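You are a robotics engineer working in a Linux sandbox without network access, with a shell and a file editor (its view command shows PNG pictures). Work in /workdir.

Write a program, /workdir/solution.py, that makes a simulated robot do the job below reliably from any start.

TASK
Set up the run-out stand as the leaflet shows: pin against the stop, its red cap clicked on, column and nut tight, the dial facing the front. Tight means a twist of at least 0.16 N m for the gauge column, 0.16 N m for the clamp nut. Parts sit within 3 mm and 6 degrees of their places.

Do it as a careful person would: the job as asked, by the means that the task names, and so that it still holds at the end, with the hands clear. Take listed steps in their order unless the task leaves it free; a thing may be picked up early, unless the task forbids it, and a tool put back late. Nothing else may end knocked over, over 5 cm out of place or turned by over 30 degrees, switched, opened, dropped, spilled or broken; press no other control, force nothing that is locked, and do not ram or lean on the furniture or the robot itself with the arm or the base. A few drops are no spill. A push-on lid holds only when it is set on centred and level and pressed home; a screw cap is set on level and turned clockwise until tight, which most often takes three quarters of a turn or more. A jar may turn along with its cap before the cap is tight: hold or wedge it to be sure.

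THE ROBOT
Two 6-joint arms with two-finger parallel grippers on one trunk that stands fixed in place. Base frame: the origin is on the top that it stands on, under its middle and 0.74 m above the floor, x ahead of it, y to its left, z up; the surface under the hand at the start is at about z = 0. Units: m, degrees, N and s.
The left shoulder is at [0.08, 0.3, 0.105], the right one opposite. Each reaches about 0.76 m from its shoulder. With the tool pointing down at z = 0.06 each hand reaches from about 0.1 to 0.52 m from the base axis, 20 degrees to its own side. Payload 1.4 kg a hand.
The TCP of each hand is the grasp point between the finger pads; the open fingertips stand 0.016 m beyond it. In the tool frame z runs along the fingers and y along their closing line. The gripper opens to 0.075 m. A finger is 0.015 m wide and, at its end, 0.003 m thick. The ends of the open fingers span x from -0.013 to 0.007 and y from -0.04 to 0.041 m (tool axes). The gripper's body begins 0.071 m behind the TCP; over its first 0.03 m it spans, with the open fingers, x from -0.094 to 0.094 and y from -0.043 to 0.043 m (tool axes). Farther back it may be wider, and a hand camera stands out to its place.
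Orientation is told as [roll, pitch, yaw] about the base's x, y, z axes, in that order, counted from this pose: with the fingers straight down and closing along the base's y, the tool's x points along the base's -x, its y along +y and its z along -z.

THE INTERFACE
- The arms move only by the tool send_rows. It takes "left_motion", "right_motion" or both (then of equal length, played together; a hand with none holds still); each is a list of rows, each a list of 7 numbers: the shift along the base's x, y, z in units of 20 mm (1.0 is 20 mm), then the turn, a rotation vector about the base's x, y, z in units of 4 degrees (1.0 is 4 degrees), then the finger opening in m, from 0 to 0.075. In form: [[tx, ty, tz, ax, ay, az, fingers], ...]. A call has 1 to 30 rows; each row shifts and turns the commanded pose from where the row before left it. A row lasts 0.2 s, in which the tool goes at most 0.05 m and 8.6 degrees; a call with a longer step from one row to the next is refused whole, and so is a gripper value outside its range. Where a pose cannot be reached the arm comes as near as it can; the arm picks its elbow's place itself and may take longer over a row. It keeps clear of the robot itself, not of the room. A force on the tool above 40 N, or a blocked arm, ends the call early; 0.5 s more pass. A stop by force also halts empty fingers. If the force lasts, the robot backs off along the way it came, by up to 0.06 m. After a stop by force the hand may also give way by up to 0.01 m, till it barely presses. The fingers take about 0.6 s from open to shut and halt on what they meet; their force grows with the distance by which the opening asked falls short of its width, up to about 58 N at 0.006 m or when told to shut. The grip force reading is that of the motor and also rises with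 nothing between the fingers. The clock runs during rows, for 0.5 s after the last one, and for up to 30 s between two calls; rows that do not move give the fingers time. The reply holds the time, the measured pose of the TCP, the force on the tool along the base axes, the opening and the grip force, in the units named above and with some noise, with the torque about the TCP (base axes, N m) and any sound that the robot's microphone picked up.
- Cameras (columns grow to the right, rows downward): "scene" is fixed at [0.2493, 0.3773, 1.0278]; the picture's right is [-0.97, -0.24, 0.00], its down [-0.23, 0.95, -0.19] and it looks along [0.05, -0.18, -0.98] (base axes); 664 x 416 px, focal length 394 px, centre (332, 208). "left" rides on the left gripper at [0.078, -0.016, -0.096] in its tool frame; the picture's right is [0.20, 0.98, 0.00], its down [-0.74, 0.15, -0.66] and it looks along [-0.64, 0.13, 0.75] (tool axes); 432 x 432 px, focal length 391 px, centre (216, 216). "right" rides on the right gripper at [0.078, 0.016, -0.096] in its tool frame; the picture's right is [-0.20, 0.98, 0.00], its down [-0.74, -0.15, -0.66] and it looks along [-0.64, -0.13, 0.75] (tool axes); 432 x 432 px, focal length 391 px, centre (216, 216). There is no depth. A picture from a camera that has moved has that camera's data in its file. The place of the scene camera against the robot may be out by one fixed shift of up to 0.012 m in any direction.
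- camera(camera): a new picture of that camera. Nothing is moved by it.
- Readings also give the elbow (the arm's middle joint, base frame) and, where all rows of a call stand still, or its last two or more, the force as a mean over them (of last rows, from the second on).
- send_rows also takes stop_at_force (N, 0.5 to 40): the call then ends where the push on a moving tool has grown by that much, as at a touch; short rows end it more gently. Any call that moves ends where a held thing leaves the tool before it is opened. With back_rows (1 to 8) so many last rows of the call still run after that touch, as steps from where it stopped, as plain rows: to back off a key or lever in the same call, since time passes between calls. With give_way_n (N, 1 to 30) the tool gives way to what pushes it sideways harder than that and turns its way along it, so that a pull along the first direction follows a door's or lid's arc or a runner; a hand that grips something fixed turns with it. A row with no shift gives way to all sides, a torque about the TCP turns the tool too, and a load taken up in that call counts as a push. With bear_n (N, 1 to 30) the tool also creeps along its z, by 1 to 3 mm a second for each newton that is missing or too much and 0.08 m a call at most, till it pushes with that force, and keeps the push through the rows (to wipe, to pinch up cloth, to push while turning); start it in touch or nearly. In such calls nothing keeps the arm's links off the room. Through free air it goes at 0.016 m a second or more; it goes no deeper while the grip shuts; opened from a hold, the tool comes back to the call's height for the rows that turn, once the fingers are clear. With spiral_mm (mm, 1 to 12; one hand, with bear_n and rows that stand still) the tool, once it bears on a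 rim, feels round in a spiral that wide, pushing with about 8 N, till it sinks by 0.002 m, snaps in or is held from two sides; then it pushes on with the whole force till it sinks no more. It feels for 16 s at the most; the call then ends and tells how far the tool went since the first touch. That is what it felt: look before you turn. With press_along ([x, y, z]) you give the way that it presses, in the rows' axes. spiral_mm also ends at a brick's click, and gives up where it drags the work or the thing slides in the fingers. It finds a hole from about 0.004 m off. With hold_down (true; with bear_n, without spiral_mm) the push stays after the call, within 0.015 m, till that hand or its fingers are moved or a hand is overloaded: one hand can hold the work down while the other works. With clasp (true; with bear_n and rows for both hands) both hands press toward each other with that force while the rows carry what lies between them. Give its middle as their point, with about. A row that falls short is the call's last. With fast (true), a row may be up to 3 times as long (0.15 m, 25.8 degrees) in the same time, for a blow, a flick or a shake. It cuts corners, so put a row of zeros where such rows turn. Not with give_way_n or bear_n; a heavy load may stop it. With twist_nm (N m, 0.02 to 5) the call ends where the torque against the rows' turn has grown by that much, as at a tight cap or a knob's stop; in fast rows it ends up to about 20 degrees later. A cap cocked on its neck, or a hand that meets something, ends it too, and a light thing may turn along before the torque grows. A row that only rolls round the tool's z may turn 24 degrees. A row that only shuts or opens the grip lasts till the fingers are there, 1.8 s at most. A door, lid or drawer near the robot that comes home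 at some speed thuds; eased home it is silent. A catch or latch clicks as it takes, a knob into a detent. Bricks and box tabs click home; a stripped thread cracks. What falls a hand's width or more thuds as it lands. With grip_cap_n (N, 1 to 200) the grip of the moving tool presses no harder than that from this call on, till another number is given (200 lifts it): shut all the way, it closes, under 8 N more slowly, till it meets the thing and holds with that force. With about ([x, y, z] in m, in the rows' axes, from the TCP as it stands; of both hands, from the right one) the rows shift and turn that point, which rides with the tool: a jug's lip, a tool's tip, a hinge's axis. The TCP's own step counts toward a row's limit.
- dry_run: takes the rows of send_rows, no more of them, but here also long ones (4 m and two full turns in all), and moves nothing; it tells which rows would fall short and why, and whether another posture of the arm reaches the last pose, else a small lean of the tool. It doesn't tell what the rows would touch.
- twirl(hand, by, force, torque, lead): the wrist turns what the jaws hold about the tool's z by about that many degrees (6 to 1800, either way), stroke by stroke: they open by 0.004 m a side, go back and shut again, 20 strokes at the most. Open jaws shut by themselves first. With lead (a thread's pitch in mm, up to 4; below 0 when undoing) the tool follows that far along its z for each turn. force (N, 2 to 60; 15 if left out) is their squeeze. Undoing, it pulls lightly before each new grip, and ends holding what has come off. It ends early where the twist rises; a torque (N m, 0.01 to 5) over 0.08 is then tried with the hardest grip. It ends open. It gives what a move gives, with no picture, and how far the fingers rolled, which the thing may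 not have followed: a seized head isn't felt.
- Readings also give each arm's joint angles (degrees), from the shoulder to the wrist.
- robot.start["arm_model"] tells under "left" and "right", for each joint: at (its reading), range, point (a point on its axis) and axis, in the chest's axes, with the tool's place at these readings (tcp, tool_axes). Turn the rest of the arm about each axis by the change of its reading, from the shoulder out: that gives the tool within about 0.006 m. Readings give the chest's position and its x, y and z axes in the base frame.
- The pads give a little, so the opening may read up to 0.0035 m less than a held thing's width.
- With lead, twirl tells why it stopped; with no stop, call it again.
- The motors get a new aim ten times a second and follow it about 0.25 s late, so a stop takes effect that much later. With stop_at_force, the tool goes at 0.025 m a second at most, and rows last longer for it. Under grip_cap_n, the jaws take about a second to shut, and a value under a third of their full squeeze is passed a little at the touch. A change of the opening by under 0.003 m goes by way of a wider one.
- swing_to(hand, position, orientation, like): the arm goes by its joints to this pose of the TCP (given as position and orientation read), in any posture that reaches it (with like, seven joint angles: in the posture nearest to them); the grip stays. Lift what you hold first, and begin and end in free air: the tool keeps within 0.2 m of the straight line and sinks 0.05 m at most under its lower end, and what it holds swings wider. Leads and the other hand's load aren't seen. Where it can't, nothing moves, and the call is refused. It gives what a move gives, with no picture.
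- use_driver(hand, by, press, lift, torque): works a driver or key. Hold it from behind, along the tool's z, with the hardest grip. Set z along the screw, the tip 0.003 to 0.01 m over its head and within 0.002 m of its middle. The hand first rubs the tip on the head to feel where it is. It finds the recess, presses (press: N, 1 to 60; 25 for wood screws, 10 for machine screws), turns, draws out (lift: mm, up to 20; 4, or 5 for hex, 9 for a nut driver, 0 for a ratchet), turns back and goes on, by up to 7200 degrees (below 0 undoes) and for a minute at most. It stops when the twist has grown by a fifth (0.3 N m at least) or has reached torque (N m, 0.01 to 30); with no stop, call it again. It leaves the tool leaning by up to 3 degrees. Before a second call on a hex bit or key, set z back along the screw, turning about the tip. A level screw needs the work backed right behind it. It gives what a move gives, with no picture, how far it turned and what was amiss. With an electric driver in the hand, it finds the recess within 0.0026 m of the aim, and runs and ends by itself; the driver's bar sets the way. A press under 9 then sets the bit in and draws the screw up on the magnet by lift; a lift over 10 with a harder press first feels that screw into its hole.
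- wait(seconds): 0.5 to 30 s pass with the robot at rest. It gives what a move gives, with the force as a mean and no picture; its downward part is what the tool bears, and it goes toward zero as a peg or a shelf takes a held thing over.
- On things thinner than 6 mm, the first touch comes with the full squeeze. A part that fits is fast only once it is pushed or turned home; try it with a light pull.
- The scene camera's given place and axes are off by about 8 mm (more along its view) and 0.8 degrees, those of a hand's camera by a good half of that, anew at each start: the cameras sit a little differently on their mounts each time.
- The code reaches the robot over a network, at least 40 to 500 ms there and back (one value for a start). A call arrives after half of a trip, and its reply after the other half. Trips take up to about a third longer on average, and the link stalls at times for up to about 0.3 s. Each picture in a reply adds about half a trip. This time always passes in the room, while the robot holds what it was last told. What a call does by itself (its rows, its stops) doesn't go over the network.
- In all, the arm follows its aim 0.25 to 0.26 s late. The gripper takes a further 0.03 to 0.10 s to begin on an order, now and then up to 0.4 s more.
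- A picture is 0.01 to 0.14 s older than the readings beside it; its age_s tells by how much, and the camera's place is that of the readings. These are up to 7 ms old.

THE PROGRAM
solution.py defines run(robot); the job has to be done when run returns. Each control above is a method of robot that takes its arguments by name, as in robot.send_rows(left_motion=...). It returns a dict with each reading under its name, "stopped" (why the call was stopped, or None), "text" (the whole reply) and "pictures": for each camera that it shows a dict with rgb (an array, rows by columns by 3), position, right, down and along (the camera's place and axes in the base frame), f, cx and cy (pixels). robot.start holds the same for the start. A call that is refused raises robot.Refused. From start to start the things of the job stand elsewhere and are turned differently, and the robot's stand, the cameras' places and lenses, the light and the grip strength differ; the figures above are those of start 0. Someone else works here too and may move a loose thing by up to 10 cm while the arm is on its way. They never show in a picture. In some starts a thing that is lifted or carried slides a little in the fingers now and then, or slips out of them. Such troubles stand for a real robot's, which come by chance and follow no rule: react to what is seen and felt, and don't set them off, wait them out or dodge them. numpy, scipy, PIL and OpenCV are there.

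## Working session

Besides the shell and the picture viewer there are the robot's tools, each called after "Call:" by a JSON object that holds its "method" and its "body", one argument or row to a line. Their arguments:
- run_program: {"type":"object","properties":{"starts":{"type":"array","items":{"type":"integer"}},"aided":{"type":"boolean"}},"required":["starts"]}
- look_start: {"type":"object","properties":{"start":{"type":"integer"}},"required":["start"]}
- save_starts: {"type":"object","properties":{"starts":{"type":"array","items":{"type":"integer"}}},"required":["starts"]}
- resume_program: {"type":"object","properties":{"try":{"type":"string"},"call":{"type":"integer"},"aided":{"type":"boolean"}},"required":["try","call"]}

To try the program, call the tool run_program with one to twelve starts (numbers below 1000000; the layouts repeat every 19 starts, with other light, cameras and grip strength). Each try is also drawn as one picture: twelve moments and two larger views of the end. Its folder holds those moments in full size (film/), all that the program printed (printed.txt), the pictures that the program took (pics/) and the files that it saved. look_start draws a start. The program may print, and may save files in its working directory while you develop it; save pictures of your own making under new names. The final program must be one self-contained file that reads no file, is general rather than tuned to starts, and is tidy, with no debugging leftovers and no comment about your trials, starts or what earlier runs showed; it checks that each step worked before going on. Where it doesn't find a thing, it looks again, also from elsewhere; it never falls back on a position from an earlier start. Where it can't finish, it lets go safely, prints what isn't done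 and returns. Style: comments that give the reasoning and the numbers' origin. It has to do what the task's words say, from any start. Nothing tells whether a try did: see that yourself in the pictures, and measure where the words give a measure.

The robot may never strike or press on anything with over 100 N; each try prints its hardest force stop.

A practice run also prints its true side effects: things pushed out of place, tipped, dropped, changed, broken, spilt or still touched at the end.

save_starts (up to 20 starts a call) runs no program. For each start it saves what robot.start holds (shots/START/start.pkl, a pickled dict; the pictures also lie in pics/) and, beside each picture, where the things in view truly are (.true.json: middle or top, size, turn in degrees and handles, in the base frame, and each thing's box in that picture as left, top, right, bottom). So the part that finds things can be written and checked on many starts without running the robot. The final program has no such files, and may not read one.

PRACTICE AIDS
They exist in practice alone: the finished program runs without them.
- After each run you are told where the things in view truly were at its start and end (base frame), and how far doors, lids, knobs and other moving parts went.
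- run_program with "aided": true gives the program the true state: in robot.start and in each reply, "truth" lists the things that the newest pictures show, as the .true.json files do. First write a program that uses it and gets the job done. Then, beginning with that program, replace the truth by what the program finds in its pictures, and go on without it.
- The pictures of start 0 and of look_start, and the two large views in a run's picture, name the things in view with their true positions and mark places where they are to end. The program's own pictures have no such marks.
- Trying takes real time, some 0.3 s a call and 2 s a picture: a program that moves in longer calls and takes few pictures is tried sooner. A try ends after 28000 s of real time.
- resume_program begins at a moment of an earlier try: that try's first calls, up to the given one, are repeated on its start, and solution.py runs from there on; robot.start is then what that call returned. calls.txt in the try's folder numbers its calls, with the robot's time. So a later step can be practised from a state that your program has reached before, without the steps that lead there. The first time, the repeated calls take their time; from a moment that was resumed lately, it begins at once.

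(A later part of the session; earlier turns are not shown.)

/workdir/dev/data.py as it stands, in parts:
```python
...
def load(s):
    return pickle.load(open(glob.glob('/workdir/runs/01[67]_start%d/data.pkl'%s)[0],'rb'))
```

View /workdir/start0/pics/000_scene.png

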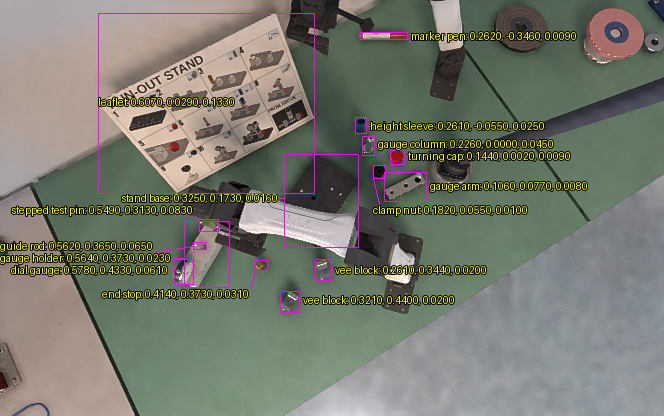

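```bash
cd /workdir && grep -n "def \|^class " solution.py | sed -n '95,140p'; awk '/def release/,/^import pickle/' solution.py | head -150
```

```text
747:    def send(self, aims, **options):
764:    def follow(self, postures, **options):
772:    def must(self, postures, **options):
777:    def grip(self, opening, **options):
781:    def resume(self):
792:    def paced(self, postures, speed):
803:    def allowed(self, postures):
812:    def line(self, T, step=0.008, start=None, **options):
822:    def settle(self, T, point=(0, 0, 0), within=0.0005, tries=5):
842:    def look(self):
850:    def seat_camera(self, view):
867:def robot_body(hands, idle):
878:def hand_balls(gap, mount):
895:def link_balls(axes, joints):
901:def shape_balls(shape, pose):
916:class Space:
921:    def __init__(self, hand, obstacles, gap, load=None):
925:    def room(self, q):
945:    def cost(self, poses, spare=0.008):
956:    def _raised(self, q, up, inward):
962:    def _price(self, route, least):
970:    def routes(self, goal):
991:    def go(self, T, speed=0.035, then=()):
1006:    def viewpoints(self, target, toward, distance, below=0.2):
1028:class Thing:
1031:    def __init__(self, kind):
1035:class Bench:
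1039:    def __init__(self, hand, body):
1045:    def pose(self, thing):
1048:    def enter(self, thing, pose, covariance):
1056:    def fitted(self):
1059:    def stand(self, but=None):
1067:    def solids(self, but=(), seen_from=np.eye(4)):
1074:    def screens(self, view, but):
1081:    def sunk(self, thing):
1088:    def rests(self, kind):
1100:    def space(self, gap=None, but=(), loaded=True):
1109:    def sight(self, view, thing):
1120:    def inspect(self, target, heading, slant, distance):
1140:class Planner:
1144:    def __init__(self, bench, thing):
1150:    def access(self, place, play):
1163:    def carries(self, taking, setting, weight):
1168:    def first_leg(self, start, goal):
1190:class Fitter:
1193:    def __init__(self, bench):
    def release(self, width):
        """Take the push off, open, and draw back; gives the part's pose as it was let go."""
        bench, hand = self.bench, self.hand
        T = hand.tool
        hand.line(T)
        pose = T @ bench.hold
        hand.grip(width + PLAY / 2)
        bench.held = None
        hand.line(T @ BACK, 0.006)
        return pose

    def check_seat(self, thing, seat):
        bench, view = self.bench, self.hand.look()
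        thing.seat = seat
        plate = inv(self.survey.camera(view.q)) @ self.plate_here(view)
        match = view.match(thing.kind.shape, plate @ seat, doubt([1, 1, 3], 1.5), bench.screens(view, [thing]))
        if match: log('  seat', 'score %.2f len %d' % (match.score, match.length), six(offset(plate @ seat, match.pose)), snap('seat', view, [(thing.kind.shape, match.pose)]))  #dbg

    def set_down(self, pose, width):
        """Stand the held part on a rest."""
        bench, hand, thing = self.bench, self.hand, self.bench.held
        if not bench.space().go(shifted(pose @ inv(bench.hold), HOVER * Z), 0.025):
            raise Setback('the arm cannot set the %s down' % thing.kind.name)
        self.check_hold(hand.look())
        home = pose @ inv(bench.hold)
        hand.settle(shifted(home, 0.004 * Z), within=0.001)
        self.slide(home, Z, 0, 0.002)
        left = self.release(width)
        bench.enter(thing, frame(pose[:3, :3], [*left[:2, 3], pose[2, 3]]), doubt(1.5, 1))

    def sweep(self, seat):
        """The longest clockwise turn, from and to so many degrees, that the hand can give a held part at its seat."""
        bench = self.bench
        space, steps = bench.space(self.hand.gap + PLAY, [bench.held], False), np.arange(0, -720, -6)
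        poses = np.array([bench.pose(bench.plate) @ seat @ frame(about(Z, a)) @ inv(bench.hold) for a in steps])
        good = space.cost(np.stack([poses, shifted(poses, (bench.held.kind.depth + HOVER) * Z), poses @ BACK], 1), 0.012) < 1
        good[1:] &= abs(np.diff(self.survey.motor_joints(poses), axis=0)).max(1) < 20 * DEG
        runs = [list(run) for ok, run in itertools.groupby(range(len(steps)), good.__getitem__) if ok]
        run = max(runs, key=len)
        return steps[run[0]], steps[run[-1]]

    def screw(self, axis, span, width):
        """Turn the held part clockwise about the z of a pose, stroke by stroke, until it is tight."""
        hand, hold = self.hand, inv(axis) @ self.hand.tool
        hold[:2, 3] -= (hold @ self.bench.hold)[:2, 3]
        angles = np.linspace(0, span, int(abs(span) / 7) + 2)[1:]
        for stroke in range(12):
            arc = [axis @ frame(about(Z, a), [0, 0, -0.002 + a / 360 * 0.00125]) @ hold for a in angles]
            hand.lag = np.zeros(6)
            stopped = hand.send([hand.reading(T) for T in arc], twist_nm=0.3)
            now = inv(axis) @ hand.tool
            log('   stroke', stroke, stopped, 'turned %.0f' % (rotvec(now[:3, :3] @ hold[:3, :3].T)[2] / DEG), show(now @ self.bench.hold), hand.force, hand.reply[hand.side + '_moment'])  #dbg
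            if stopped:
                break
            hand.grip(width + 0.014)
            hand.must([hand.reading(shifted(T, 0.002 * Z)) for T in arc[-2::-1]] + [hand.reading(axis @ hold)])
            hand.settle(axis @ hold, within=0.001, tries=2)
            self.check_seat(self.bench.held, inv(self.bench.pose(self.bench.plate)) @ axis)  #dbg
            hand.grip(0)

    def fit(self, thing, seat):
        bench, kind = self.bench, thing.kind
        for _ in range(4):
            plate = bench.pose(bench.plate)
            goal = Place(plate @ seat, plate[:3, :3] @ kind.way, kind.depth)
            place, carries = Planner(bench, thing).first_leg(Place(bench.pose(thing), Z, bench.sunk(thing)), goal)
            plan = self.pick(thing, carries)
            if place is goal:
                break
            self.set_down(place.pose @ plan.set, plan.grip.width)
        turn = plan.set
        if kind in (COLUMN, NUT):
            first, last = self.sweep(seat)
            turn = frame(about(Z, first))
            log('  sweep', first, last)  #dbg
        home, way = self.line_up(seat @ turn)
        short = self.slide(home, way, kind.depth, 0.010 if kind is CAP else 0.001 if kind in (COLUMN, NUT) else 0.004)
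        if kind in (COLUMN, NUT):
            self.screw(home @ bench.hold, last - first, plan.grip.width)
        self.release(plan.grip.width)
        self.check_seat(thing, seat)

import pickle as _pickle, time as _time
```

```bash
cd /workdir && grep -h -i "stroke\|STOP\|KEYS" runs/015_start*/log.txt | grep -i "twist\|KEYS\|torque" | cut -c1-220 | head; grep -h -i "click" runs/01[35]_start*/*.txt | cut -c1-200 | head -5; cat dev/data.py dev/mont.py; python - <<'E'
import pickle,numpy as np
s=pickle.load(open('/workdir/shots/0/start.pkl','rb'))
print(s['arm_model']['left']['range'],s['arm_model']['left']['at']);print([k for k in s])
E
```

```text
[ 151]    KEYS {'stopped in row 24 (left hand)': 'the torque grew by the amount asked; the commanded pose is now the measured one'}
[ 151]    STOP stopped in row 24 (left hand): the torque grew by the amount asked; the commanded pose is now the measured one []
[ 151]    stroke 8 stopped in row 24 (left hand): the torque grew by the amount asked; the commanded pose is now the measured one turned -152 [-0.5  0.4  2.4] [  -0.5    0.4 -151.8] [0.8 0.2 2.9] [-0.05, -0.14, -0.25]
import pickle,glob,sys
sys.path.insert(0,'/workdir/dev')
def load(s):
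    return pickle.load(open(glob.glob('/workdir/runs/01[67]_start%d/data.pkl'%s)[0],'rb'))
import sys,cv2,numpy as np
def mont(files,out,cols=3,scale=1.0,rot=True,crop=None):
    ims=[]
    for f in files:
        im=cv2.imread(f) if isinstance(f,str) else f
        if rot: im=im[::-1,::-1]
        if crop: im=im[crop[1]:crop[3],crop[0]:crop[2]]
        im=cv2.resize(im,None,fx=scale,fy=scale,interpolation=cv2.INTER_CUBIC if scale>1 else cv2.INTER_AREA)
        if isinstance(f,str): cv2.putText(im,f.split('/')[-1][:-4],(3,12),0,0.45,(0,255,255),1)
        ims.append(im)
    h=max(i.shape[0] for i in ims);w=max(i.shape[1] for i in ims)
    rows=(len(ims)+cols-1)//cols
    M=np.zeros((rows*h,cols*w,3),np.uint8)
    for i,im in enumerate(ims): M[i//cols*h:i//cols*h+im.shape[0],i%cols*w:i%cols*w+im.shape[1]]=im
    cv2.imwrite(out,M)
if __name__=='__main__':
    mont(sys.argv[5:],sys.argv[1],int(sys.argv[2]),float(sys.argv[3]),sys.argv[4]=='r')
[[-148.0, 173.0], [-88.0, 118.0], [0.0, 0.0], [2.0, 175.0], [-88.0, 88.0], [2.0, 178.0], [-118.0, 118.0]] [0.24, 24.78, 0.0, 72.97, 81.76, 89.57, 0.68]
['stopped', 'text', 'time', 'left_position', 'left_orientation', 'left_contact_force', 'left_moment', 'left_finger_gap', 'left_grip_force', 'left_joint angles', 'left_elbow', 'right_position', 'right_orientation', 'right_contact_force', 'right_moment', 'right_finger_gap', 'right_grip_force', 'right_joint angles', 'right_elbow', 'chest position', 'chest axes', 'pictures', 'arm_model']
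```

```bash
cd /workdir && grep -h "KEYS" runs/*/log.txt | sed 's/^\[ *[0-9]*\] *//; s/[0-9]\+/N/g' | cut -c1-200 | sort | uniq -c | sort -rn | head -12; grep -l "red cap" runs/*/log.txt; grep -h -A22 "pick red cap" runs/015_start*/log.txt | cut -c1-170 | tail -24; ls runs/015_start9 | head -30 | tr '\n' ' '
```

```text
     44 KEYS .N, -N.N, N.N]
     43 KEYS N.N, -N.N, N.N]
     36 KEYS N, -N.N, N.N]
     35 KEYS N.N, N.N]
     21 KEYS , -N.N, N.N]
     19 KEYS -N.N, -N.N, N.N]
     13 KEYS  -N.N, N.N]
      9 KEYS .N, N.N]
      7 KEYS -N.N, N.N]
      6 KEYS N, N.N]
      4 KEYS [-N.N, -N.N, N.N]
      4 KEYS N]
runs/013_start9/log.txt
calls.txt d001_base_plate.jpg d002_base_plate.jpg d003_base_plate.jpg d004_base_plate.jpg d005_base_plate.jpg d006_base_plate.jpg d007_base_plate.jpg d008_gauge_column.jpg d009_hold.jpg d010_hold.jpg d011_plate.jpg d012_hold.jpg d013_plate.jpg d014_plate.jpg d015_seat.jpg d016_plate.jpg d017_seat.jpg d018_plate.jpg d019_seat.jpg d020_plate.jpg d021_seat.jpg d022_plate.jpg d023_seat.jpg d024_plate.jpg d025_seat.jpg d026_plate.jpg d027_seat.jpg d028_plate.jpg d029_seat.jpg 
```

```bash
cd /workdir && grep -h -o "KEYS {'[^']*'" runs/*/log.txt | sed 's/[0-9]\+/N/g' | sort | uniq -c | sort -rn | head -12; grep -h -A40 "pick red cap" runs/013_start9/log.txt | grep -v KEYS | cut -c1-150 | tail -22; grep -h -i -o ".\{40\}sound.\{60\}\|.\{40\}click.\{40\}\|.\{40\}thud.\{40\}" runs/*/log.txt runs/*/calls.txt | head -5; tail -3 runs/013_start9/calls.txt | cut -c1-300
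```

```text
      2 KEYS {'the right forearm leant on something, up to N N'
      1 KEYS {'stopped in row N (left hand)'
right_joint angles: [11.7, -25.0, 0.0, 108.8, 71.3, 90.2, 0.3]
right_elbow: [-0.0303, -0.3176, 0.3429]
left joints allow a turn about the tool's z of: [120.0, -120.0]
chest position: [0.0, -0.0, 0.105]
chest axes: [[1.0, 0.0, 0.0001], [0.0, 1.0, 0.0], [-0.0001, 0.0, 1.0]]
[ 323]      settle [ 2.8  -6.83  1.81 -1.35 -0.84  0.3 ] [0. 0. 0. 0. 0. 0.]
right_contact_force: [0.3, -0.3, -0.6]
right_moment: [0.0, 0.02, 0.0]
right_finger_gap: 0.0753
right_grip_force: 0.0
right_joint angles: [11.7, -25.0, 0.0, 108.8, 71.3, 90.2, 0.3]
right_elbow: [-0.0303, -0.3176, 0.3429]
left joints allow a turn about the tool's z of: [120.0, -120.0]
chest position: [0.0, -0.0, 0.105]
chest axes: [[1.0, 0.0, 0.0001], [0.0, 1.0, 0.0], [-0.0001, 0.0, 1.0]]
[ 324]      settle [ 3.7  -6.93  3.21 -1.75 -0.91  0.44] [ 1.4  -3.42  0.9  -0.68 -0.42  0.15]
right_contact_force: [-0.2, 0.2, -0.5]
right_moment: [0.04, -0.03, 0.0]
right_finger_gap: 0.0753
right_grip_force: 0.2
right_joint angles: [11.7, -25.0, 0.0, 108.8, 71.3, 90.2, 0.3]
right_elbow: [-0.0303, -0.3176, 0.3429]
286 308.7 s camera
287 309.4 s camera
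288 309.7 s camera
```

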